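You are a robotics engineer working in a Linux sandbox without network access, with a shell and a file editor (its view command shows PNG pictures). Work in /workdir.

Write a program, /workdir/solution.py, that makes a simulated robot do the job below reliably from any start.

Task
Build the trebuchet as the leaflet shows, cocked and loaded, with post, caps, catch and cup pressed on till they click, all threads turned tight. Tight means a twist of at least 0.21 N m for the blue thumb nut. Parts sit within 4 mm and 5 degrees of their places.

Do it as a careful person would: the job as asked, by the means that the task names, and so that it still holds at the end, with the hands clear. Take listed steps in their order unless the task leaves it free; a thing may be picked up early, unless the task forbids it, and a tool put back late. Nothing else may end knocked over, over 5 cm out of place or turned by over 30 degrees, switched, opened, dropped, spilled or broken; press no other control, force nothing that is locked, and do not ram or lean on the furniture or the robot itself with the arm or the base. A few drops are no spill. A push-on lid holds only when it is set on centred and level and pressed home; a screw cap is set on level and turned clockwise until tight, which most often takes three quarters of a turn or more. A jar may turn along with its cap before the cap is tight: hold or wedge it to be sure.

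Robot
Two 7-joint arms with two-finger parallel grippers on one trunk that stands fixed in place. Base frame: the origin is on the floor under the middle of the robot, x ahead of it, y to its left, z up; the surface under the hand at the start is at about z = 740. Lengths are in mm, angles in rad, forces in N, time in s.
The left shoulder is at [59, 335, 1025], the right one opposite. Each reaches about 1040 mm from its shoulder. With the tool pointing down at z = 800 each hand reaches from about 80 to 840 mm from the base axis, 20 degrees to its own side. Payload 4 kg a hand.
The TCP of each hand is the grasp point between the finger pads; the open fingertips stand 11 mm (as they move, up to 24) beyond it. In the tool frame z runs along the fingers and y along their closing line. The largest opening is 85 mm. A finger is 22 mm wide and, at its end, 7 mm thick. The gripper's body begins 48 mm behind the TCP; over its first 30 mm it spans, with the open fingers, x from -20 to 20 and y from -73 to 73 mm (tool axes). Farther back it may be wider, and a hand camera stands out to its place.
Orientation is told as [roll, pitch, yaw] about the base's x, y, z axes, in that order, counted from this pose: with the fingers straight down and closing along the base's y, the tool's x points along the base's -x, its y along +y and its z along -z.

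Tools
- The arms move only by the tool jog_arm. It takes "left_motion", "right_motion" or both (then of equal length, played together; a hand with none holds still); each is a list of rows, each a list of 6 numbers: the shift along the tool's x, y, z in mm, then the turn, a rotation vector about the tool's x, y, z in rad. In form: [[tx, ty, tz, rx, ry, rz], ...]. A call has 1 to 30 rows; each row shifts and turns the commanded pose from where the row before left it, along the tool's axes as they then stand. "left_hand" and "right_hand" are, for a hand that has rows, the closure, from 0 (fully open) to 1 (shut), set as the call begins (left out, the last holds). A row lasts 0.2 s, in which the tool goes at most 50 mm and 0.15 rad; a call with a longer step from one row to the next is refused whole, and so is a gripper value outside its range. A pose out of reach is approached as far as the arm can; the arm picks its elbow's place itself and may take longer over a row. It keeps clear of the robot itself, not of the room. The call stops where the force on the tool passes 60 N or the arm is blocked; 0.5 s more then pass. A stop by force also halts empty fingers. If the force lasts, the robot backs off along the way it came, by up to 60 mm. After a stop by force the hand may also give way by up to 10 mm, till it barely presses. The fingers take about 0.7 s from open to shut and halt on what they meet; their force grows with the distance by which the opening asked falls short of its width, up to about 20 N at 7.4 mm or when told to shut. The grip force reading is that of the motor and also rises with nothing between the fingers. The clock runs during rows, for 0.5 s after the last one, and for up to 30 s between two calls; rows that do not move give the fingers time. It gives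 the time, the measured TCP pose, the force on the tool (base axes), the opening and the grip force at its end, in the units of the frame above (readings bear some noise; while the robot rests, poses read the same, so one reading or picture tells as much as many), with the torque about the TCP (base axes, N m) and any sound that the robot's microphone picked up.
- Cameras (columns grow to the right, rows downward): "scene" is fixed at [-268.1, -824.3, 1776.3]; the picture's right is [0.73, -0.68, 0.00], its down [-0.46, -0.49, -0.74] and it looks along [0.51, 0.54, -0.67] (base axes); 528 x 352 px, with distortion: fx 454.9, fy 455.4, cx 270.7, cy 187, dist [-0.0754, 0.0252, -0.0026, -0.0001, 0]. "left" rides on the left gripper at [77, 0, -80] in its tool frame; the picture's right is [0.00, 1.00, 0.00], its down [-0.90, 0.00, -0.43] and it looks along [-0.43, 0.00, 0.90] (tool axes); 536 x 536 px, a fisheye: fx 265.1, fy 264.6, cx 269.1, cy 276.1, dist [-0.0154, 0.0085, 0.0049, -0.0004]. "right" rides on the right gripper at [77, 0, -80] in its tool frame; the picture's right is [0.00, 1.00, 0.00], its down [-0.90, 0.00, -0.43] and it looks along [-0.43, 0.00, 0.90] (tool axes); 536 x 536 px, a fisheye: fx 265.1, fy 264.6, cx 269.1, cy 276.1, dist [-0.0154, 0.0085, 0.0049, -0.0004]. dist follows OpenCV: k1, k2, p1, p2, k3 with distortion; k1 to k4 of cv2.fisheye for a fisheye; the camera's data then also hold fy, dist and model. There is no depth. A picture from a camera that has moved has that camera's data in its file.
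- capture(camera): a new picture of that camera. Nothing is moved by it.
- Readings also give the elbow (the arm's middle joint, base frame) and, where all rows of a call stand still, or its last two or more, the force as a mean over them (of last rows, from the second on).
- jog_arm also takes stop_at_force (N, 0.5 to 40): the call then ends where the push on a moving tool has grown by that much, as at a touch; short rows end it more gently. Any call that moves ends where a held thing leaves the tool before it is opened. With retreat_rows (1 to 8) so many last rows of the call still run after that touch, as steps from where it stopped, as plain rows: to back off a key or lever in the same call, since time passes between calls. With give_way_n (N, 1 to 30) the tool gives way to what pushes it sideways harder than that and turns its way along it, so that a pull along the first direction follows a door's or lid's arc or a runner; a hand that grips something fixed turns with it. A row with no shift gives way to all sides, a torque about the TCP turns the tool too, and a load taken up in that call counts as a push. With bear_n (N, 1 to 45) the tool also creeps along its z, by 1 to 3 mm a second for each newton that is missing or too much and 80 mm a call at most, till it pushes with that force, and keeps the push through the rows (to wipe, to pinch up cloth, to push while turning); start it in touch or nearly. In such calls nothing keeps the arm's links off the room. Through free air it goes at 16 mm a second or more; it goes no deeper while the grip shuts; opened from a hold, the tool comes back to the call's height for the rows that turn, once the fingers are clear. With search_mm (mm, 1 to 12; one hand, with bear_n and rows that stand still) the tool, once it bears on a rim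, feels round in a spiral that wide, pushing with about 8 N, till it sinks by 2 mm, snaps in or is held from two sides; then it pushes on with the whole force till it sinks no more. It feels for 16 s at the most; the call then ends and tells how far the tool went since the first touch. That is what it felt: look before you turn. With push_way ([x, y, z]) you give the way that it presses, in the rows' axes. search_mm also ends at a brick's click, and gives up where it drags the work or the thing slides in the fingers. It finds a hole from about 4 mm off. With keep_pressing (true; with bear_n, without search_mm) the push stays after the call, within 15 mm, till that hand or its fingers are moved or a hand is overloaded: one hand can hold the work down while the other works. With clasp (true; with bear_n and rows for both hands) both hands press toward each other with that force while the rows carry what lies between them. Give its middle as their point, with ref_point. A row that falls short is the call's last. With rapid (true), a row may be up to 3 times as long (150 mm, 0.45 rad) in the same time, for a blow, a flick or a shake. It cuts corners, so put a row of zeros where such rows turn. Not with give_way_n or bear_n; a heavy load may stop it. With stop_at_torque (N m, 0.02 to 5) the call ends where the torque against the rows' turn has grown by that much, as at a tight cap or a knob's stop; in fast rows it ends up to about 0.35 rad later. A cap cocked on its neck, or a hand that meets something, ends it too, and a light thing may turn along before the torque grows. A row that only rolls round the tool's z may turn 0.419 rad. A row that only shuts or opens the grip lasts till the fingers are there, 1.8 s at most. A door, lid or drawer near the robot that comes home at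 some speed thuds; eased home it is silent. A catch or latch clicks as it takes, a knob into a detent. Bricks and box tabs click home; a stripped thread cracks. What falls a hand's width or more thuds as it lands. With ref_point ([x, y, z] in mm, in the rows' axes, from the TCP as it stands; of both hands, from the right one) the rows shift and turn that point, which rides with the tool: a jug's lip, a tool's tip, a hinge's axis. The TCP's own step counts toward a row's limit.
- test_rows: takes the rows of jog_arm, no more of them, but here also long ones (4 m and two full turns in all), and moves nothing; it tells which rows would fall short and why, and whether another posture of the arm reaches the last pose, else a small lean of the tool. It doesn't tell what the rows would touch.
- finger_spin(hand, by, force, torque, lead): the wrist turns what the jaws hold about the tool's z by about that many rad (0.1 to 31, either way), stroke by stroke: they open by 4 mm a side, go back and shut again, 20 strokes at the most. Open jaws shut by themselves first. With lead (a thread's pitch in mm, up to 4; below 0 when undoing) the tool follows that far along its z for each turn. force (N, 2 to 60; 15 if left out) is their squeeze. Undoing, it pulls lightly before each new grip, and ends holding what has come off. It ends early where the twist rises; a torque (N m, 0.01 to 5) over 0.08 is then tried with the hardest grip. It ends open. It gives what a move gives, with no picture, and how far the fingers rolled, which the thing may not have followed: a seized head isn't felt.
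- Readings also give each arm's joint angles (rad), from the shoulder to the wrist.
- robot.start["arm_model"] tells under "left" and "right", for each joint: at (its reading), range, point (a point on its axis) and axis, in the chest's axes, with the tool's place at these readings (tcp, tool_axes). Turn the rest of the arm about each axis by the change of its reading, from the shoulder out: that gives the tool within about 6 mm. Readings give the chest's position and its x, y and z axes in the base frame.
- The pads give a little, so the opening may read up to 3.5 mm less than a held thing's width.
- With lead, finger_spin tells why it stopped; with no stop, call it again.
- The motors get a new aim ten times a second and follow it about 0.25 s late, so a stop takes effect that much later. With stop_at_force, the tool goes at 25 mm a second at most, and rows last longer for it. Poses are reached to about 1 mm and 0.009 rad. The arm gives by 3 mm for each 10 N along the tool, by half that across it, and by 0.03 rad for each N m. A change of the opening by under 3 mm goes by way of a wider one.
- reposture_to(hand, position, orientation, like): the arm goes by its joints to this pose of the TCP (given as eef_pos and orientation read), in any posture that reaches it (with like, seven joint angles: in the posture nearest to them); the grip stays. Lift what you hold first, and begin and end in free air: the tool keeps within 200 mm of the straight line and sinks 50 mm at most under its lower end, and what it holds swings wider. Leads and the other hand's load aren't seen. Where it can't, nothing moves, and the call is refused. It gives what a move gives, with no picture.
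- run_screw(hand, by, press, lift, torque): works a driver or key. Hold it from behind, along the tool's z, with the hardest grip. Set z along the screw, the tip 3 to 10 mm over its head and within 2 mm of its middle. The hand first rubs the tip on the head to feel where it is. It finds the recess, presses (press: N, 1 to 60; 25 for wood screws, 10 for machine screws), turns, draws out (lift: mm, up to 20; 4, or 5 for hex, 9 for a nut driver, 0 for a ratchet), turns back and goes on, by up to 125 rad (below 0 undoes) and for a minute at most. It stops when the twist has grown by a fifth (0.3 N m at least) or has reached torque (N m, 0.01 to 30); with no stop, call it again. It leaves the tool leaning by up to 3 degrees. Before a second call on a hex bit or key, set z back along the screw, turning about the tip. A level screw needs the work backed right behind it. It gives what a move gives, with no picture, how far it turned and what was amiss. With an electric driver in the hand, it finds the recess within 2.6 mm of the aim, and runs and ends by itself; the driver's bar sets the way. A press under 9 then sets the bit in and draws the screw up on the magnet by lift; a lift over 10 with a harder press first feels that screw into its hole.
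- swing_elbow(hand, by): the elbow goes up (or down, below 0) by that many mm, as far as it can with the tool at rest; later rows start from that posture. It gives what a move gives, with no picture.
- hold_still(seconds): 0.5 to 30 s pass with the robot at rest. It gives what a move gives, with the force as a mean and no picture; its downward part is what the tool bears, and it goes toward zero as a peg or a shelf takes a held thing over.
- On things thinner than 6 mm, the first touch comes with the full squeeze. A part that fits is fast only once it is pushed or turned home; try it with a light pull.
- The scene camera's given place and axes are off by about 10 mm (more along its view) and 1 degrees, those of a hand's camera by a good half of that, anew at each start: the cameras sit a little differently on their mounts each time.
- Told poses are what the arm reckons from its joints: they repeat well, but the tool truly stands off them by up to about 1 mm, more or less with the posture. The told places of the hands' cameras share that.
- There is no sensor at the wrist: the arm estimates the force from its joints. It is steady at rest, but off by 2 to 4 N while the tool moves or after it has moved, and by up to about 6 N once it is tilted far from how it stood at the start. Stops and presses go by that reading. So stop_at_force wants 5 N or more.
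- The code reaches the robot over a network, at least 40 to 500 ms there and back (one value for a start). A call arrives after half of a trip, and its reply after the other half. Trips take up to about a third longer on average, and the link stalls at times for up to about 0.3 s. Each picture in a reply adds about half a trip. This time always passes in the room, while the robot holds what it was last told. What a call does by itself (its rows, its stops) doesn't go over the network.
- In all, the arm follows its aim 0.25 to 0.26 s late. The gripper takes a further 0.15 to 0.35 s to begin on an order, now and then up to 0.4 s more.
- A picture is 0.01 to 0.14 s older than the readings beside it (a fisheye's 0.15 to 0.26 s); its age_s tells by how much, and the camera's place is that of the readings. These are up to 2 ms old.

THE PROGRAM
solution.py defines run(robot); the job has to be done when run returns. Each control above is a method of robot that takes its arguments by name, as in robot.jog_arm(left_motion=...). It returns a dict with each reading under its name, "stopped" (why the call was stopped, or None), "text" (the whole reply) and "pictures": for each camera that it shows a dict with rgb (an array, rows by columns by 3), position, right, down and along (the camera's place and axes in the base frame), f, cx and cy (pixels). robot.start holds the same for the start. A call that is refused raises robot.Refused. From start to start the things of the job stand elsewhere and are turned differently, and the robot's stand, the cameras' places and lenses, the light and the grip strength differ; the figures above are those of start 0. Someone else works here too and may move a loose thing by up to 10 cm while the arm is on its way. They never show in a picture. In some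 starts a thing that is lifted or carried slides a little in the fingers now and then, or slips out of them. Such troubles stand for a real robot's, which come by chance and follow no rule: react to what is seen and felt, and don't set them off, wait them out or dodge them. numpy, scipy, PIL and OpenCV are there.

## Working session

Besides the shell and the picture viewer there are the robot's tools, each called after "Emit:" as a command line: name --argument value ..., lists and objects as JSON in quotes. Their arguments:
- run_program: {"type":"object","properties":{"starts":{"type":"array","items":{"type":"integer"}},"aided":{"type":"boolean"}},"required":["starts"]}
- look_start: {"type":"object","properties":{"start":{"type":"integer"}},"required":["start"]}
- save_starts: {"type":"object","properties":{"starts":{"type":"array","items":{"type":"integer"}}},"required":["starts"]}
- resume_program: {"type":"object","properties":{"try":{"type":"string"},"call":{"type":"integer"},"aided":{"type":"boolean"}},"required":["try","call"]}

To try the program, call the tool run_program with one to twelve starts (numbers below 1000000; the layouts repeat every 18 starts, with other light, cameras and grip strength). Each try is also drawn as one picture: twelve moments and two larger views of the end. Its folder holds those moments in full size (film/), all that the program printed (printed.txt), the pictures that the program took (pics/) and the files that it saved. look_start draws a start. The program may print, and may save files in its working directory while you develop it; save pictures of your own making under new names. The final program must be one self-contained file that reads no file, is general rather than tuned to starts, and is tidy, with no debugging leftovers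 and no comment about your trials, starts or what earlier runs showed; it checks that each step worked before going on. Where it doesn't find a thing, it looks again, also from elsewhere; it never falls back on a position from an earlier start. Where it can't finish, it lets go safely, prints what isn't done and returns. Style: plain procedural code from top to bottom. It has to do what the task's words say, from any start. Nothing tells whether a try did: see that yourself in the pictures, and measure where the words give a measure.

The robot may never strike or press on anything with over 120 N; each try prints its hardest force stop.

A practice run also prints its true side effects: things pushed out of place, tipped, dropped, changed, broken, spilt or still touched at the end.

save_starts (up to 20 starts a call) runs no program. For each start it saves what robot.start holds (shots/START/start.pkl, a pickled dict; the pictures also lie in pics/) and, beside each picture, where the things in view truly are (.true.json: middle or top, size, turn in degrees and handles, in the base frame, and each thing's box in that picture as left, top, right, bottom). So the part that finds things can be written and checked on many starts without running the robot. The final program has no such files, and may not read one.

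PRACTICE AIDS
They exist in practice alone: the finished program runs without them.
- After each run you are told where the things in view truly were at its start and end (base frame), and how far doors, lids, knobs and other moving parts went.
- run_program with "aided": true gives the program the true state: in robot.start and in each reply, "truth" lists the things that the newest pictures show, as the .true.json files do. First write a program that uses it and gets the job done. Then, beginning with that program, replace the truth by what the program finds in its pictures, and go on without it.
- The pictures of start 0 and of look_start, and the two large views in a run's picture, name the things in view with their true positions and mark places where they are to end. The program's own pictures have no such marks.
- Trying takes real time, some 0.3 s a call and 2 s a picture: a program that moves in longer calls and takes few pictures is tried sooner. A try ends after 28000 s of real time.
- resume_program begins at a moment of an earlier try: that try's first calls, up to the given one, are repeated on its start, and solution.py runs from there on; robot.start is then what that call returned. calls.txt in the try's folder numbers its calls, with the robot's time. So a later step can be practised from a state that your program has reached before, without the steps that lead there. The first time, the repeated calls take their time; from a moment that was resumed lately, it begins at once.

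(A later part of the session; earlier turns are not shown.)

Emit:
run_program --starts '[160,161,162,163,164,165,166,167,168,169,170,171]'

```text
start 160: the program ran to its end; ended at 1029 s after 438 calls; force stops 0; side effects: none; picture: runs/041_start160/film.png
truly, at the start (base frame, mm): trebuchet base middle [567.0, -43.0, 759.0], turned -92.0 degrees; ballast block middle [527.0, -349.0, 755.0], turned 14.0 degrees; ballast block middle [461.0, -397.0, 755.0], turned -59.0 degrees; tower frame middle [567.0, 281.0, 830.0], turned -69.0 degrees; tower frame middle [632.0, 306.0, 830.0], turned -69.0 degrees; cross tie middle [432.0, -32.0, 744.0], turned -47.0 degrees; cross tie middle [411.0, 98.0, 744.0], turned 45.0 degrees; throwing arm middle [702.0, -53.0, 779.0], turned -90.0 degrees; counterweight disc middle [524.0, -470.0, 744.0], turned -162.0 degrees; counterweight disc middle [797.0, -452.0, 744.0], turned 103.0 degrees; counterweight disc middle [413.0, -483.0, 744.0], turned -37.0 degrees; contest ball middle [415.0, -148.0, 766.0], turned 137.0 degrees; bearing cap middle [432.0, 246.0, 747.0], turned 106.0 degrees; bearing cap middle [806.0, 273.0, 747.0], turned -155.0 degrees; catch post middle [685.0, 134.0, 817.0], turned -6.0 degrees; arm catch middle [441.0, 402.0, 754.0], turned -30.0 degrees
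truly, at the end (base frame, mm): trebuchet base middle [567.0, -42.0, 759.0], turned -92.0 degrees; ballast block middle [572.0, 104.0, 770.0], turned -92.0 degrees; ballast block middle [561.0, -189.0, 770.0], turned 88.0 degrees; tower frame middle [604.0, 6.0, 835.0], turned -92.0 degrees; tower frame middle [534.0, 9.0, 835.0], turned -92.0 degrees; cross tie middle [567.0, -44.0, 789.0], turned 178.0 degrees; cross tie middle [571.0, 58.0, 789.0], turned 178.0 degrees; throwing arm middle [567.0, -57.0, 928.0], turned -92.0 degrees; counterweight disc middle [571.0, 72.0, 917.0], turned 32.0 degrees; counterweight disc middle [570.0, 72.0, 935.0], turned 117.0 degrees; counterweight disc middle [571.0, 72.0, 926.0], turned 111.0 degrees; contest ball middle [562.0, -192.0, 954.0], turned 180.0 degrees; bearing cap middle [604.0, 6.0, 913.0], turned -92.0 degrees; bearing cap middle [534.0, 9.0, 913.0], turned 88.0 degrees; catch post middle [563.0, -137.0, 832.0], turned 88.0 degrees; arm catch middle [563.0, -137.0, 914.0], turned -93.0 degrees
The trebuchet is built.

start 161: the program ran to its end; ended at 1044 s after 438 calls; force stops 0; side effects: none; picture: runs/041_start161/film.png
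truly, at the start (base frame, mm): trebuchet base middle [598.0, -49.0, 759.0], turned -88.0 degrees; ballast block middle [531.0, -397.0, 755.0], turned 145.0 degrees; ballast block middle [547.0, -482.0, 755.0], turned 155.0 degrees; tower frame middle [657.0, 275.0, 830.0], turned -90.0 degrees; tower frame middle [727.0, 275.0, 830.0], turned -90.0 degrees; cross tie middle [467.0, -73.0, 744.0], turned 132.0 degrees; cross tie middle [494.0, 230.0, 744.0], turned -106.0 degrees; throwing arm middle [734.0, -82.0, 779.0], turned -89.0 degrees; counterweight disc middle [735.0, -273.0, 744.0], turned 25.0 degrees; counterweight disc middle [579.0, -300.0, 744.0], turned 92.0 degrees; counterweight disc middle [464.0, -384.0, 744.0], turned 166.0 degrees; contest ball middle [445.0, -292.0, 766.0], turned -34.0 degrees; bearing cap middle [763.0, 423.0, 747.0], turned 58.0 degrees; bearing cap middle [804.0, 229.0, 747.0], turned 72.0 degrees; catch post middle [709.0, 136.0, 817.0], turned -150.0 degrees; arm catch middle [437.0, 323.0, 754.0], turned -35.0 degrees
truly, at the end (base frame, mm): trebuchet base middle [598.0, -48.0, 759.0], turned -88.0 degrees; ballast block middle [604.0, -195.0, 770.0], turned -88.0 degrees; ballast block middle [592.0, 99.0, 770.0], turned 92.0 degrees; tower frame middle [631.0, 3.0, 835.0], turned -88.0 degrees; tower frame middle [561.0, 0.0, 835.0], turned -88.0 degrees; cross tie middle [594.0, 53.0, 789.0], turned 2.0 degrees; cross tie middle [598.0, -49.0, 789.0], turned -177.0 degrees; throwing arm middle [599.0, -63.0, 928.0], turned -87.0 degrees; counterweight disc middle [592.0, 66.0, 935.0], turned 13.0 degrees; counterweight disc middle [593.0, 66.0, 926.0], turned 110.0 degrees; counterweight disc middle [592.0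, 67.0, 917.0], turned -169.0 degrees; contest ball middle [606.0, -198.0, 954.0], turned 140.0 degrees; bearing cap middle [631.0, 3.0, 913.0], turned 93.0 degrees; bearing cap middle [561.0, 0.0, 913.0], turned 92.0 degrees; catch post middle [602.0, -143.0, 832.0], turned -88.0 degrees; arm catch middle [602.0, -143.0, 914.0], turned -88.0 degrees
The trebuchet is built.

start 162: the program ran to its end; ended at 1153 s after 471 calls; force stops 0; side effects: none; picture: runs/041_start162/film.png
truly, at the start (base frame, mm): trebuchet base middle [470.0, -32.0, 759.0], turned -89.0 degrees; ballast block middle [547.0, -247.0, 755.0], turned 70.0 degrees; ballast block middle [349.0, -327.0, 755.0], turned -5.0 degrees; tower frame middle [527.0, 295.0, 830.0], turned -103.0 degrees; tower frame middle [595.0, 280.0, 830.0], turned -103.0 degrees; cross tie middle [337.0, 399.0, 744.0], turned 8.0 degrees; cross tie middle [308.0, 237.0, 744.0], turned -74.0 degrees; throwing arm middle [602.0, -53.0, 779.0], turned -90.0 degrees; counterweight disc middle [333.0, -478.0, 744.0], turned 98.0 degrees; counterweight disc middle [370.0, -398.0, 744.0], turned -68.0 degrees; counterweight disc middle [372.0, -244.0, 744.0], turned 93.0 degrees; contest ball middle [466.0, -377.0, 766.0], turned -111.0 degrees; bearing cap middle [578.0, 421.0, 747.0], turned -17.0 degrees; bearing cap middle [315.0, 55.0, 747.0], turned -85.0 degrees; catch post middle [336.0, 329.0, 817.0], turned 159.0 degrees; arm catch middle [400.0, 260.0, 754.0], turned 10.0 degrees
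truly, at the end (base frame, mm): trebuchet base middle [470.0, -32.0, 759.0], turned -89.0 degrees; ballast block middle [471.0, -179.0, 770.0], turned 90.0 degrees; ballast block middle [468.0, 114.0, 770.0], turned -89.0 degrees; tower frame middle [434.0, 17.0, 835.0], turned -89.0 degrees; tower frame middle [504.0, 18.0, 835.0], turned -89.0 degrees; cross tie middle [470.0, -34.0, 789.0], turned -179.0 degrees; cross tie middle [468.0, 68.0, 789.0], turned -179.0 degrees; throwing arm middle [471.0, -48.0, 928.0], turned -89.0 degrees; counterweight disc middle [468.0, 82.0, 935.0], turned -66.0 degrees; counterweight disc middle [468.0, 82.0, 926.0], turned 68.0 degrees; counterweight disc middle [468.0, 82.0, 917.0], turned 18.0 degrees; contest ball middle [473.0, -183.0, 954.0], turned 69.0 degrees; bearing cap middle [504.0, 18.0, 913.0], turned 91.0 degrees; bearing cap middle [434.0, 17.0, 913.0], turned 91.0 degrees; catch post middle [471.0, -127.0, 832.0], turned -89.0 degrees; arm catch middle [471.0, -127.0, 914.0], turned 91.0 degrees
The trebuchet is built.

start 163: the program ran to its end; ended at 1006 s after 433 calls; force stops 0; side effects: none; picture: runs/041_start163/film.png
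truly, at the start (base frame, mm): trebuchet base middle [557.0, -50.0, 759.0], turned -90.0 degrees; ballast block middle [446.0, -51.0, 755.0], turned 100.0 degrees; ballast block middle [426.0, -387.0, 755.0], turned -11.0 degrees; tower frame middle [574.0, 298.0, 830.0], turned -90.0 degrees; tower frame middle [644.0, 298.0, 830.0], turned -90.0 degrees; cross tie middle [484.0, 227.0, 744.0], turned -143.0 degrees; cross tie middle [438.0, 100.0, 744.0], turned -84.0 degrees; throwing arm middle [699.0, -9.0, 779.0], turned -88.0 degrees; counterweight disc middle [722.0, -350.0, 744.0], turned -97.0 degrees; counterweight disc middle [420.0, -171.0, 744.0], turned -1.0 degrees; counterweight disc middle [448.0, -271.0, 744.0], turned 116.0 degrees; contest ball middle [589.0, -413.0, 766.0], turned -51.0 degrees; bearing cap middle [476.0, 344.0, 747.0], turned -167.0 degrees; bearing cap middle [736.0, 169.0, 747.0], turned 29.0 degrees; catch post middle [441.0, 8.0, 817.0], turned 76.0 degrees; arm catch middle [533.0, 423.0, 754.0], turned -172.0 degrees
truly, at the end (base frame, mm): trebuchet base middle [557.0, -49.0, 759.0], turned -90.0 degrees; ballast block middle [556.0, 97.0, 770.0], turned -90.0 degrees; ballast block middle [556.0, -196.0, 770.0], turned 90.0 degrees; tower frame middle [522.0, 1.0, 835.0], turned -90.0 degrees; tower frame middle [592.0, 1.0, 835.0], turned -90.0 degrees; cross tie middle [557.0, -50.0, 789.0], turned 180.0 degrees; cross tie middle [557.0, 52.0, 789.0], turned 0.0 degrees; throwing arm middle [557.0, -65.0, 928.0], turned -90.0 degrees; counterweight disc middle [555.0, 65.0, 935.0], turned -112.0 degrees; counterweight disc middle [556.0, 65.0, 917.0], turned -128.0 degrees; counterweight disc middle [556.0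, 65.0, 926.0], turned 56.0 degrees; contest ball middle [557.0, -200.0, 954.0], turned 129.0 degrees; bearing cap middle [592.0, 1.0, 913.0], turned -90.0 degrees; bearing cap middle [522.0, 1.0, 913.0], turned 90.0 degrees; catch post middle [557.0, -144.0, 832.0], turned -91.0 degrees; arm catch middle [557.0, -144.0, 914.0], turned -90.0 degrees
The trebuchet is built.

start 164: the program ran to its end; ended at 1009 s after 428 calls; force stops 0; side effects: none; picture: runs/041_start164/film.png
truly, at the start (base frame, mm): trebuchet base middle [564.0, -58.0, 759.0], turned -91.0 degrees; ballast block middle [525.0, -438.0, 755.0], turned -12.0 degrees; ballast block middle [474.0, -296.0, 755.0], turned 112.0 degrees; tower frame middle [581.0, 272.0, 830.0], turned -97.0 degrees; tower frame middle [650.0, 264.0, 830.0], turned -97.0 degrees; cross tie middle [511.0, 425.0, 744.0], turned -7.0 degrees; cross tie middle [388.0, 254.0, 744.0], turned 124.0 degrees; throwing arm middle [708.0, -53.0, 779.0], turned -89.0 degrees; counterweight disc middle [431.0, -31.0, 744.0], turned -22.0 degrees; counterweight disc middle [708.0, -300.0, 744.0], turned 159.0 degrees; counterweight disc middle [573.0, -365.0, 744.0], turned 148.0 degrees; contest ball middle [414.0, -115.0, 766.0], turned 163.0 degrees; bearing cap middle [492.0, 255.0, 747.0], turned 141.0 degrees; bearing cap middle [799.0, 215.0, 747.0], turned 40.0 degrees; catch post middle [752.0, 348.0, 817.0], turned 98.0 degrees; arm catch middle [446.0, 132.0, 754.0], turned -112.0 degrees
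truly, at the end (base frame, mm): trebuchet base middle [564.0, -58.0, 759.0], turned -91.0 degrees; ballast block middle [561.0, -205.0, 770.0], turned 88.0 degrees; ballast block middle [567.0, 88.0, 770.0], turned 89.0 degrees; tower frame middle [600.0, -8.0, 835.0], turned -91.0 degrees; tower frame middle [530.0, -7.0, 835.0], turned -91.0 degrees; cross tie middle [566.0, 43.0, 789.0], turned 179.0 degrees; cross tie middle [564.0, -59.0, 789.0], turned -1.0 degrees; throwing arm middle [564.0, -73.0, 928.0], turned -91.0 degrees; counterweight disc middle [566.0, 57.0, 917.0], turned 173.0 degrees; counterweight disc middle [566.0, 57.0, 935.0], turned 98.0 degrees; counterweight disc middle [566.0, 57.0, 926.0], turned 162.0 degrees; contest ball middle [562.0, -208.0, 954.0], turned 71.0 degrees; bearing cap middle [600.0, -8.0, 913.0], turned -91.0 degrees; bearing cap middle [530.0, -7.0, 913.0], turned 89.0 degrees; catch post middle [562.0, -153.0, 832.0], turned 89.0 degrees; arm catch middle [562.0, -153.0, 914.0], turned 88.0 degrees
The trebuchet is built.

start 165: the program ran to its end; ended at 1055 s after 432 calls; force stops 0; side effects: none; picture: runs/041_start165/film.png
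truly, at the start (base frame, mm): trebuchet base middle [595.0, 8.0, 759.0], turned -86.0 degrees; ballast block middle [768.0, -166.0, 755.0], turned 36.0 degrees; ballast block middle [437.0, -362.0, 755.0], turned -151.0 degrees; tower frame middle [675.0, 363.0, 830.0], turned -75.0 degrees; tower frame middle [742.0, 381.0, 830.0], turned -75.0 degrees; cross tie middle [472.0, 281.0, 744.0], turned 51.0 degrees; cross tie middle [590.0, 404.0, 744.0], turned 89.0 degrees; throwing arm middle [745.0, 50.0, 779.0], turned -91.0 degrees; counterweight disc middle [476.0, -61.0, 744.0], turned 92.0 degrees; counterweight disc middle [613.0, -253.0, 744.0], turned -65.0 degrees; counterweight disc middle [788.0, -285.0, 744.0], turned -21.0 degrees; contest ball middle [710.0, -346.0, 766.0], turned 81.0 degrees; bearing cap middle [473.0, 387.0, 747.0], turned 110.0 degrees; bearing cap middle [445.0, 184.0, 747.0], turned -9.0 degrees; catch post middle [476.0, 84.0, 817.0], turned -39.0 degrees; arm catch middle [452.0, 4.0, 754.0], turned 18.0 degrees
truly, at the end (base frame, mm): trebuchet base middle [595.0, 8.0, 759.0], turned -87.0 degrees; ballast block middle [586.0, 155.0, 770.0], turned 93.0 degrees; ballast block middle [603.0, -138.0, 770.0], turned -86.0 degrees; tower frame middle [627.0, 60.0, 835.0], turned -87.0 degrees; tower frame middle [557.0, 56.0, 835.0], turned -86.0 degrees; cross tie middle [589.0, 109.0, 789.0], turned -176.0 degrees; cross tie middle [595.0, 7.0, 789.0], turned 4.0 degrees; throwing arm middle [595.0, -7.0, 928.0], turned -86.0 degrees; counterweight disc middle [587.0, 123.0, 917.0], turned -24.0 degrees; counterweight disc middle [587.0, 123.0, 926.0], turned 28.0 degrees; counterweight disc middle [587.0, 123.0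, 935.0], turned -32.0 degrees; contest ball middle [604.0, -142.0, 954.0], turned -97.0 degrees; bearing cap middle [557.0, 56.0, 913.0], turned 93.0 degrees; bearing cap middle [627.0, 60.0, 913.0], turned 94.0 degrees; catch post middle [600.0, -86.0, 832.0], turned -86.0 degrees; arm catch middle [600.0, -86.0, 914.0], turned -87.0 degrees
The trebuchet is built.

start 166: the program ran to its end; ended at 1055 s after 458 calls; force stops 0; side effects: none; picture: runs/041_start166/film.png
truly, at the start (base frame, mm): trebuchet base middle [519.0, -87.0, 759.0], turned -89.0 degrees; ballast block middle [398.0, -313.0, 755.0], turned 58.0 degrees; ballast block middle [427.0, -406.0, 755.0], turned -124.0 degrees; tower frame middle [593.0, 265.0, 830.0], turned -99.0 degrees; tower frame middle [662.0, 253.0, 830.0], turned -99.0 degrees; cross tie middle [465.0, 150.0, 744.0], turned -135.0 degrees; cross tie middle [416.0, 301.0, 744.0], turned -113.0 degrees; throwing arm middle [656.0, -78.0, 779.0], turned -90.0 degrees; counterweight disc middle [735.0, -436.0, 744.0], turned -140.0 degrees; counterweight disc middle [537.0, -528.0, 744.0], turned 53.0 degrees; counterweight disc middle [363.0, -235.0, 744.0], turned 37.0 degrees; contest ball middle [518.0, -359.0, 766.0], turned -137.0 degrees; bearing cap middle [399.0, -61.0, 747.0], turned 169.0 degrees; bearing cap middle [472.0, 412.0, 747.0], turned 130.0 degrees; catch post middle [419.0, 75.0, 817.0], turned 136.0 degrees; arm catch middle [390.0, -137.0, 754.0], turned -133.0 degrees
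truly, at the end (base frame, mm): trebuchet base middle [519.0, -86.0, 759.0], turned -89.0 degrees; ballast block middle [517.0, 60.0, 770.0], turned 91.0 degrees; ballast block middle [521.0, -233.0, 770.0], turned -89.0 degrees; tower frame middle [483.0, -37.0, 835.0], turned -89.0 degrees; tower frame middle [553.0, -36.0, 835.0], turned -89.0 degrees; cross tie middle [519.0, -87.0, 789.0], turned 1.0 degrees; cross tie middle [517.0, 15.0, 789.0], turned -179.0 degrees; throwing arm middle [519.0, -102.0, 928.0], turned -89.0 degrees; counterweight disc middle [516.0, 28.0, 935.0], turned 56.0 degrees; counterweight disc middle [516.0, 28.0, 926.0], turned -110.0 degrees; counterweight disc middle [517.0, 28.0, 917.0], turned -21.0 degrees; contest ball middle [522.0, -237.0, 954.0], turned 43.0 degrees; bearing cap middle [483.0, -37.0, 913.0], turned 91.0 degrees; bearing cap middle [553.0, -36.0, 913.0], turned -89.0 degrees; catch post middle [520.0, -181.0, 832.0], turned 91.0 degrees; arm catch middle [520.0, -181.0, 914.0], turned 91.0 degrees
The trebuchet is built.

start 167: the program ran to its end; ended at 1048 s after 428 calls; force stops 0; side effects: none; picture: runs/041_start167/film.png
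truly, at the start (base frame, mm): trebuchet base middle [592.0, -106.0, 759.0], turned -92.0 degrees; ballast block middle [547.0, -512.0, 755.0], turned -109.0 degrees; ballast block middle [476.0, -142.0, 755.0], turned -29.0 degrees; tower frame middle [658.0, 220.0, 830.0], turned -87.0 degrees; tower frame middle [728.0, 224.0, 830.0], turned -87.0 degrees; cross tie middle [556.0, 376.0, 744.0], turned -3.0 degrees; cross tie middle [519.0, 142.0, 744.0], turned -145.0 degrees; throwing arm middle [735.0, -113.0, 779.0], turned -92.0 degrees; counterweight disc middle [787.0, -506.0, 744.0], turned 150.0 degrees; counterweight disc middle [468.0, -489.0, 744.0], turned 77.0 degrees; counterweight disc middle [728.0, -331.0, 744.0], turned 108.0 degrees; contest ball middle [676.0, -470.0, 766.0], turned 147.0 degrees; bearing cap middle [440.0, -3.0, 747.0], turned 73.0 degrees; bearing cap middle [805.0, 160.0, 747.0], turned -131.0 degrees; catch post middle [690.0, 248.0, 827.0], turned 35.0 degrees; arm catch middle [511.0, 207.0, 754.0], turned 115.0 degrees
truly, at the end (base frame, mm): trebuchet base middle [592.0, -106.0, 759.0], turned -92.0 degrees; ballast block middle [596.0, 40.0, 770.0], turned -92.0 degrees; ballast block middle [587.0, -253.0, 770.0], turned -92.0 degrees; tower frame middle [558.0, -56.0, 835.0], turned -91.0 degrees; tower frame middle [628.0, -58.0, 835.0], turned -92.0 degrees; cross tie middle [592.0, -108.0, 789.0], turned 179.0 degrees; cross tie middle [595.0, -6.0, 789.0], turned 178.0 degrees; throwing arm middle [592.0, -122.0, 928.0], turned -91.0 degrees; counterweight disc middle [595.0, 9.0, 935.0], turned -121.0 degrees; counterweight disc middle [595.0, 8.0, 926.0], turned -89.0 degrees; counterweight disc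 middle [595.0, 9.0, 917.0], turned 47.0 degrees; contest ball middle [589.0, -256.0, 954.0], turned -35.0 degrees; bearing cap middle [628.0, -58.0, 913.0], turned -91.0 degrees; bearing cap middle [558.0, -56.0, 913.0], turned -91.0 degrees; catch post middle [589.0, -201.0, 832.0], turned 88.0 degrees; arm catch middle [589.0, -201.0, 914.0], turned 88.0 degrees
The trebuchet is built.

start 168: the program ran to its end; ended at 1191 s after 452 calls; force stops 0; side effects: none; picture: runs/041_start168/film.png
truly, at the start (base frame, mm): trebuchet base middle [645.0, 60.0, 759.0], turned -89.0 degrees; ballast block middle [625.0, -167.0, 755.0], turned 29.0 degrees; ballast block middle [545.0, -211.0, 755.0], turned -176.0 degrees; tower frame middle [708.0, 379.0, 830.0], turned -94.0 degrees; tower frame middle [778.0, 375.0, 830.0], turned -94.0 degrees; cross tie middle [511.0, 275.0, 744.0], turned -123.0 degrees; cross tie middle [510.0, -20.0, 744.0], turned 136.0 degrees; throwing arm middle [778.0, 74.0, 779.0], turned -91.0 degrees; counterweight disc middle [821.0, -139.0, 744.0], turned -45.0 degrees; counterweight disc middle [506.0, -112.0, 744.0], turned 131.0 degrees; counterweight disc middle [621.0, -307.0, 744.0], turned -37.0 degrees; contest ball middle [747.0, -184.0, 766.0], turned -79.0 degrees; bearing cap middle [696.0, 488.0, 747.0], turned 168.0 degrees; bearing cap middle [497.0, 466.0, 747.0], turned 167.0 degrees; catch post middle [537.0, 158.0, 817.0], turned -159.0 degrees; arm catch middle [597.0, 362.0, 754.0], turned 17.0 degrees
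truly, at the end (base frame, mm): trebuchet base middle [645.0, 60.0, 759.0], turned -89.0 degrees; ballast block middle [642.0, 207.0, 770.0], turned 91.0 degrees; ballast block middle [648.0, -87.0, 770.0], turned -88.0 degrees; tower frame middle [609.0, 109.0, 835.0], turned -89.0 degrees; tower frame middle [679.0, 110.0, 835.0], turned -89.0 degrees; cross tie middle [645.0, 58.0, 789.0], turned 1.0 degrees; cross tie middle [643.0, 160.0, 789.0], turned -179.0 degrees; throwing arm middle [646.0, 44.0, 928.0], turned -89.0 degrees; counterweight disc middle [644.0, 175.0, 935.0], turned -89.0 degrees; counterweight disc middle [644.0, 175.0, 917.0], turned 17.0 degrees; counterweight disc middle [643.0, 175.0, 926.0], turned -90.0 degrees; contest ball middle [649.0, -90.0, 954.0], turned -18.0 degrees; bearing cap middle [609.0, 109.0, 913.0], turned 91.0 degrees; bearing cap middle [679.0, 110.0, 913.0], turned -89.0 degrees; catch post middle [647.0, -35.0, 832.0], turned 91.0 degrees; arm catch middle [647.0, -35.0, 914.0], turned 91.0 degrees
The trebuchet is built.

start 169: the program ran to its end; ended at 1180 s after 445 calls; force stops 0; side effects: none; picture: runs/041_start169/film.png
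truly, at the start (base frame, mm): trebuchet base middle [589.0, -103.0, 759.0], turned -94.0 degrees; ballast block middle [493.0, -392.0, 755.0], turned -15.0 degrees; ballast block middle [595.0, -333.0, 755.0], turned 11.0 degrees; tower frame middle [683.0, 255.0, 830.0], turned -100.0 degrees; tower frame middle [752.0, 243.0, 830.0], turned -100.0 degrees; cross tie middle [480.0, 153.0, 744.0], turned 153.0 degrees; cross tie middle [481.0, 27.0, 744.0], turned 84.0 degrees; throwing arm middle [749.0, -79.0, 779.0], turned -89.0 degrees; counterweight disc middle [773.0, -434.0, 744.0], turned -74.0 degrees; counterweight disc middle [454.0, -494.0, 744.0], turned -79.0 degrees; counterweight disc middle [465.0, -134.0, 744.0], turned -174.0 degrees; contest ball middle [555.0, -501.0, 766.0], turned -142.0 degrees; bearing cap middle [574.0, 244.0, 747.0], turned 64.0 degrees; bearing cap middle [629.0, 415.0, 747.0], turned -136.0 degrees; catch post middle [493.0, 223.0, 817.0], turned -43.0 degrees; arm catch middle [568.0, 179.0, 754.0], turned -90.0 degrees
truly, at the end (base frame, mm): trebuchet base middle [590.0, -103.0, 759.0], turned -94.0 degrees; ballast block middle [580.0, -249.0, 770.0], turned 86.0 degrees; ballast block middle [600.0, 44.0, 770.0], turned 86.0 degrees; tower frame middle [628.0, -55.0, 835.0], turned -94.0 degrees; tower frame middle [558.0, -51.0, 835.0], turned -94.0 degrees; cross tie middle [589.0, -104.0, 789.0], turned -4.0 degrees; cross tie middle [596.0, -2.0, 789.0], turned 176.0 degrees; throwing arm middle [588.0, -118.0, 928.0], turned -93.0 degrees; counterweight disc middle [595.0, 12.0, 935.0], turned -47.0 degrees; counterweight disc middle [596.0, 11.0, 926.0], turned 129.0 degrees; counterweight disc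 middle [596.0, 11.0, 917.0], turned 63.0 degrees; contest ball middle [581.0, -253.0, 954.0], turned 11.0 degrees; bearing cap middle [628.0, -55.0, 913.0], turned -94.0 degrees; bearing cap middle [558.0, -51.0, 913.0], turned -94.0 degrees; catch post middle [583.0, -197.0, 832.0], turned -94.0 degrees; arm catch middle [583.0, -197.0, 914.0], turned -94.0 degrees
The trebuchet is built.

start 170: the program ran to its end; ended at 1160 s after 450 calls; force stops 0; side effects: none; picture: runs/041_start170/film.png
truly, at the start (base frame, mm): trebuchet base middle [571.0, 73.0, 759.0], turned -90.0 degrees; ballast block middle [725.0, -155.0, 755.0], turned -17.0 degrees; ballast block middle [379.0, -8.0, 755.0], turned -170.0 degrees; tower frame middle [607.0, 375.0, 830.0], turned -90.0 degrees; tower frame middle [677.0, 375.0, 830.0], turned -90.0 degrees; cross tie middle [539.0, 415.0, 744.0], turned -99.0 degrees; cross tie middle [430.0, 233.0, 744.0], turned 11.0 degrees; throwing arm middle [710.0, 40.0, 779.0], turned -87.0 degrees; counterweight disc middle [419.0, 70.0, 744.0], turned -111.0 degrees; counterweight disc middle [503.0, -161.0, 744.0], turned 8.0 degrees; counterweight disc middle [401.0, -373.0, 744.0], turned -141.0 degrees; contest ball middle [518.0, -379.0, 766.0], turned 163.0 degrees; bearing cap middle [663.0, 500.0, 747.0], turned -78.0 degrees; bearing cap middle [429.0, 137.0, 747.0], turned -87.0 degrees; catch post middle [429.0, 377.0, 817.0], turned -153.0 degrees; arm catch middle [410.0, 309.0, 754.0], turned -163.0 degrees
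truly, at the end (base frame, mm): trebuchet base middle [571.0, 73.0, 759.0], turned -90.0 degrees; ballast block middle [571.0, 220.0, 770.0], turned -90.0 degrees; ballast block middle [571.0, -74.0, 770.0], turned 91.0 degrees; tower frame middle [536.0, 123.0, 835.0], turned -90.0 degrees; tower frame middle [607.0, 123.0, 835.0], turned -90.0 degrees; cross tie middle [571.0, 72.0, 789.0], turned 0.0 degrees; cross tie middle [572.0, 174.0, 789.0], turned -1.0 degrees; throwing arm middle [572.0, 58.0, 928.0], turned -90.0 degrees; counterweight disc middle [572.0, 187.0, 926.0], turned 119.0 degrees; counterweight disc middle [572.0, 187.0, 917.0], turned -111.0 degrees; counterweight disc middle [572.0, 188.0, 935.0], turned -155.0 degrees; contest ball middle [572.0, -77.0, 954.0], turned -18.0 degrees; bearing cap middle [607.0, 123.0, 913.0], turned -90.0 degrees; bearing cap middle [536.0, 123.0, 913.0], turned 90.0 degrees; catch post middle [571.0, -22.0, 832.0], turned -90.0 degrees; arm catch middle [571.0, -22.0, 914.0], turned -90.0 degrees
The trebuchet is built.

start 171: the program ran to its end; ended at 1315 s after 490 calls; force stops 0; side effects: none; picture: runs/041_start171/film.png
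truly, at the start (base frame, mm): trebuchet base middle [507.0, -140.0, 759.0], turned -89.0 degrees; ballast block middle [456.0, -448.0, 755.0], turned 169.0 degrees; ballast block middle [393.0, -258.0, 755.0], turned 179.0 degrees; tower frame middle [561.0, 174.0, 830.0], turned -88.0 degrees; tower frame middle [631.0, 176.0, 830.0], turned -88.0 degrees; cross tie middle [466.0, 309.0, 744.0], turned -85.0 degrees; cross tie middle [359.0, 41.0, 744.0], turned -122.0 degrees; throwing arm middle [652.0, -103.0, 779.0], turned -90.0 degrees; counterweight disc middle [620.0, -302.0, 744.0], turned -80.0 degrees; counterweight disc middle [414.0, -380.0, 744.0], turned -170.0 degrees; counterweight disc middle [499.0, -538.0, 744.0], turned -33.0 degrees; contest ball middle [383.0, -128.0, 766.0], turned 86.0 degrees; bearing cap middle [429.0, 62.0, 747.0], turned 167.0 degrees; bearing cap middle [730.0, 217.0, 747.0], turned 102.0 degrees; catch post middle [645.0, 303.0, 817.0], turned -121.0 degrees; arm catch middle [417.0, 140.0, 754.0], turned -148.0 degrees
truly, at the end (base frame, mm): trebuchet base middle [500.0, -170.0, 759.0], turned -89.0 degrees; ballast block middle [497.0, -23.0, 770.0], turned 91.0 degrees; ballast block middle [503.0, -317.0, 770.0], turned 91.0 degrees; tower frame middle [464.0, -121.0, 835.0], turned -89.0 degrees; tower frame middle [534.0, -120.0, 835.0], turned -89.0 degrees; cross tie middle [500.0, -171.0, 789.0], turned -179.0 degrees; cross tie middle [498.0, -69.0, 789.0], turned -179.0 degrees; throwing arm middle [500.0, -185.0, 928.0], turned -89.0 degrees; counterweight disc middle [497.0, -55.0, 935.0], turned 12.0 degrees; counterweight disc middle [497.0, -55.0, 917.0], turned 28.0 degrees; counterweight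 disc middle [497.0, -55.0, 926.0], turned 165.0 degrees; contest ball middle [504.0, -320.0, 954.0], turned 26.0 degrees; bearing cap middle [534.0, -120.0, 913.0], turned 91.0 degrees; bearing cap middle [464.0, -121.0, 913.0], turned 91.0 degrees; catch post middle [501.0, -265.0, 832.0], turned 90.0 degrees; arm catch middle [501.0, -265.0, 914.0], turned 91.0 degrees
The trebuchet is built.
```

```bash
cd /workdir && rm -rf dev_041 && mkdir dev_041 && cp dev/p[1-9]_*.py dev_041/ && python3 tools/ends.py 041 && ls runs/041_start160 && cat tools/ends.py
```

```text
calls.txt
film
film.png
pics
printed.txt
solution.py
"""Montage of the nut (first look after the last finger_spin) and the last look (ball in cup) of each try of a run."""
import sys, glob, re, cv2, numpy as np
rows = []
for d in sorted(glob.glob(f'runs/{sys.argv[1]}_start*')):
    calls = [l.split() for l in open(d + '/calls.txt')]
    spins = [float(c[1]) for c in calls if c[-1] == 'finger_spin']
    caps = [float(c[1]) for c in calls if c[-1] == 'capture']
    pics = sorted(glob.glob(d + '/pics/*_left.png') + glob.glob(d + '/pics/*_right.png'), key=lambda p: int(re.findall(r'(\d+)_\w+\.png', p)[0]))
    pics = pics[-len(caps):]
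    k = next((i for i, t in enumerate(caps) if spins and t > spins[-1]), len(caps) - 1)
    a = cv2.imread(pics[k])[150:420, 133:403]
    b = cv2.resize(cv2.imread(pics[-1])[40:500, 38:498], (270, 270), interpolation=cv2.INTER_AREA)
    im = np.hstack([a, b]); cv2.putText(im, d.split('start')[1] + f' spins{len(spins)}', (4, 16), 0, 0.55, (0, 255, 255), 2)
    rows.append(im)
while len(rows) % 3: rows.append(np.zeros_like(rows[0]))
cv2.imwrite('tmp/ends.png', np.vstack([np.hstack(rows[i:i + 3]) for i in range(0, len(rows), 3)]))
```

View /workdir/tmp/ends.png

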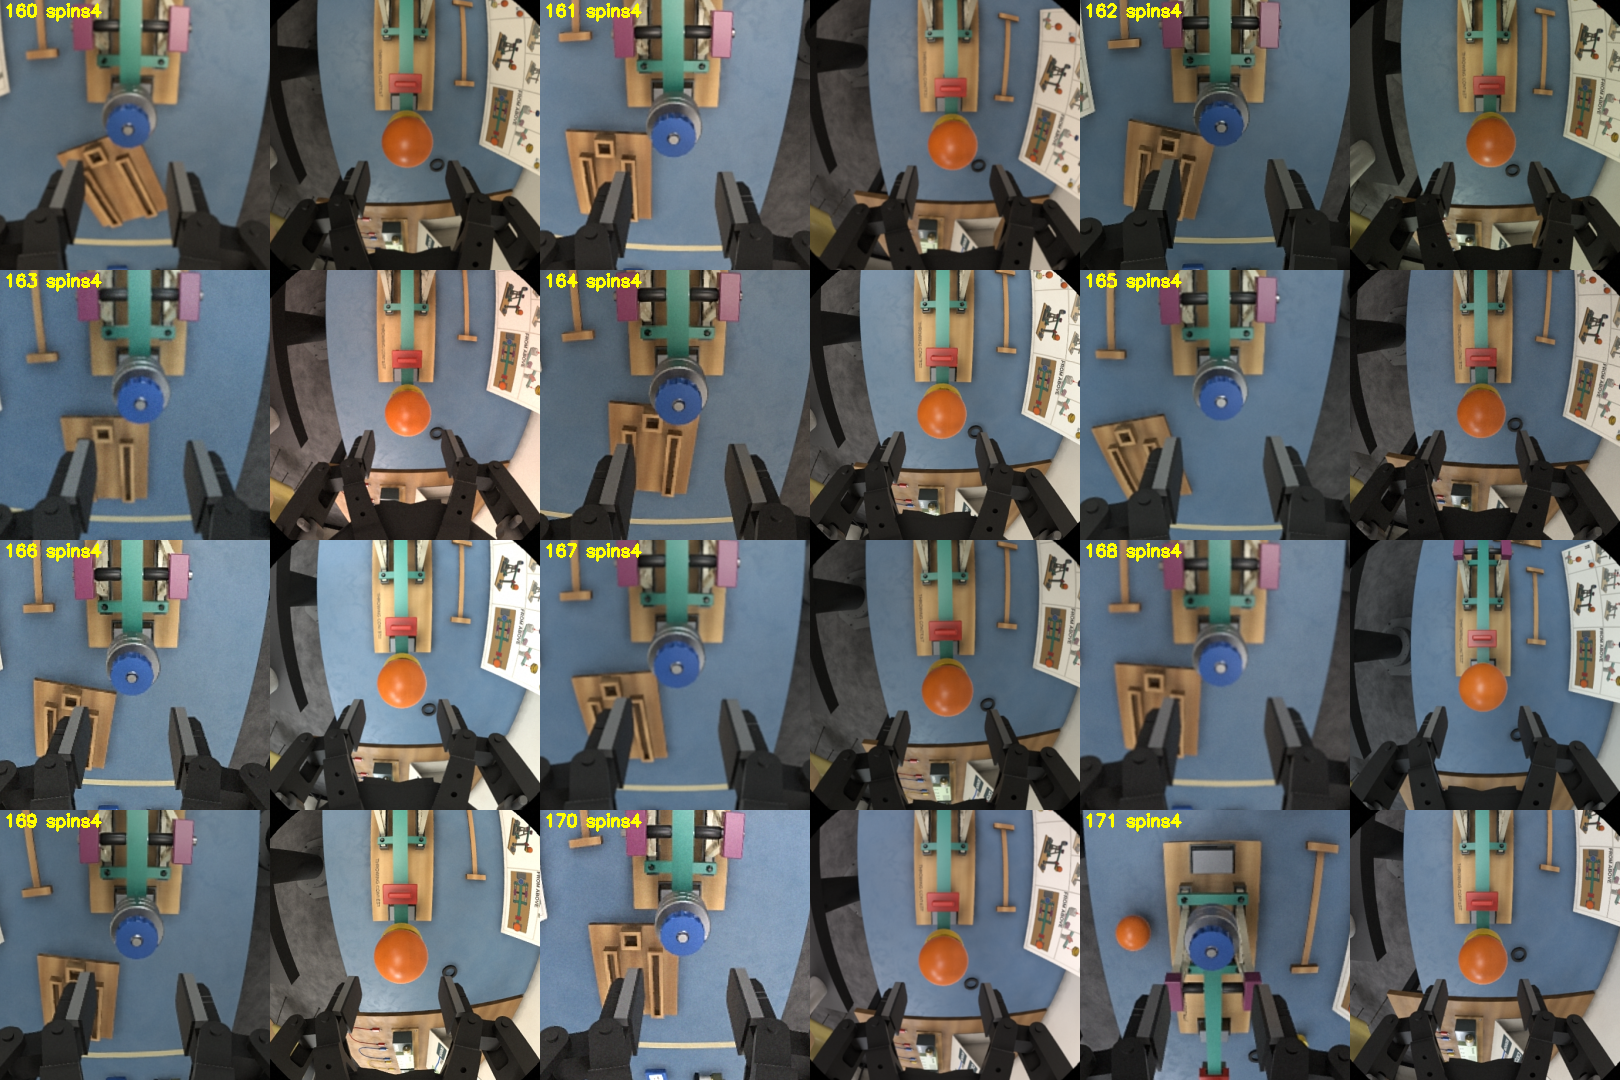

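View /workdir/runs/041_start171/film.png

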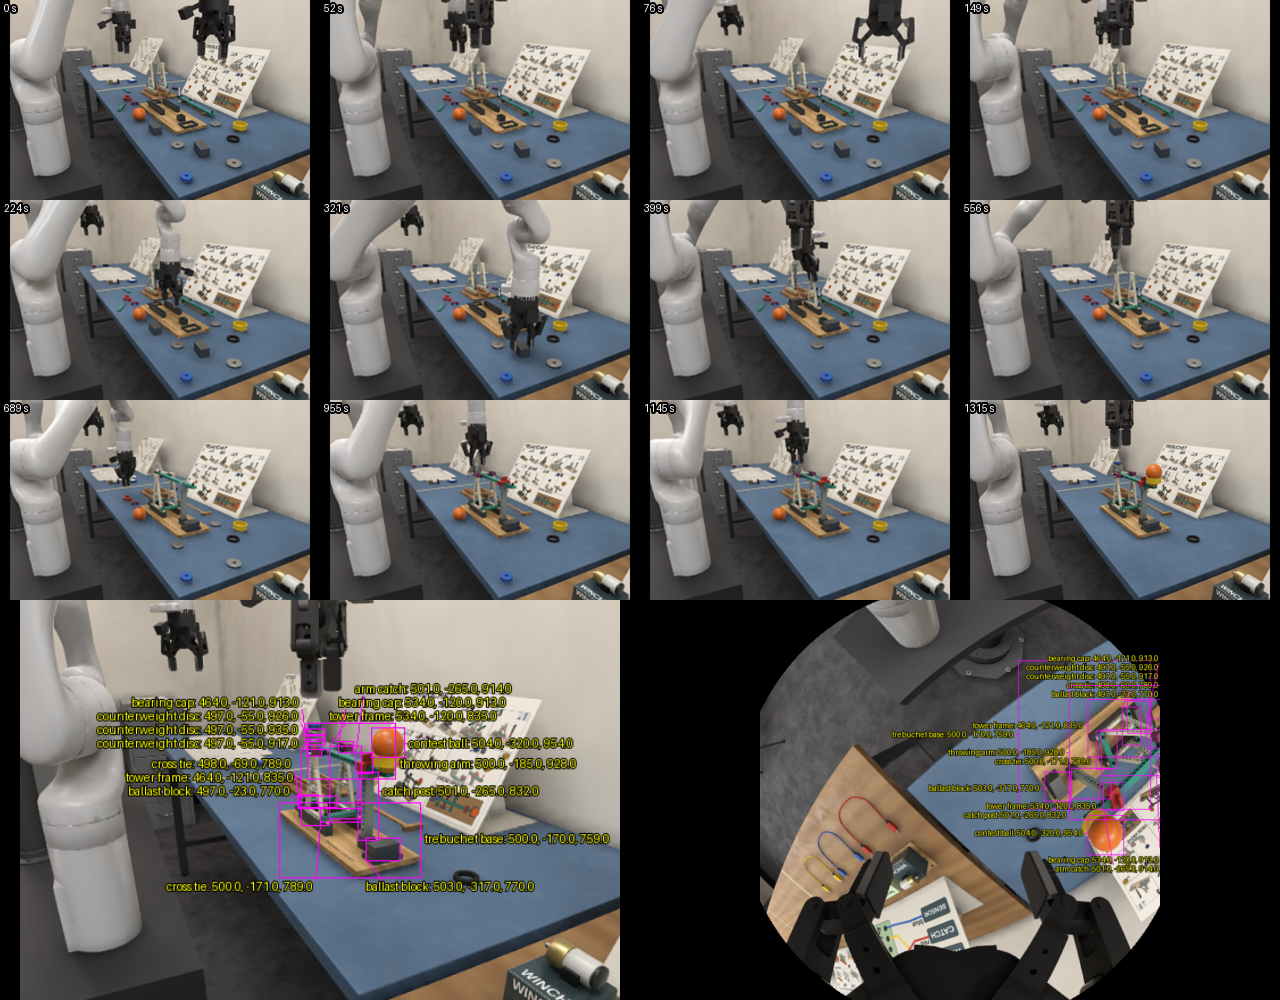

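```bash
cd /workdir && cmp solution.py tmp/solution_041.py
```

```text
(no output)
```

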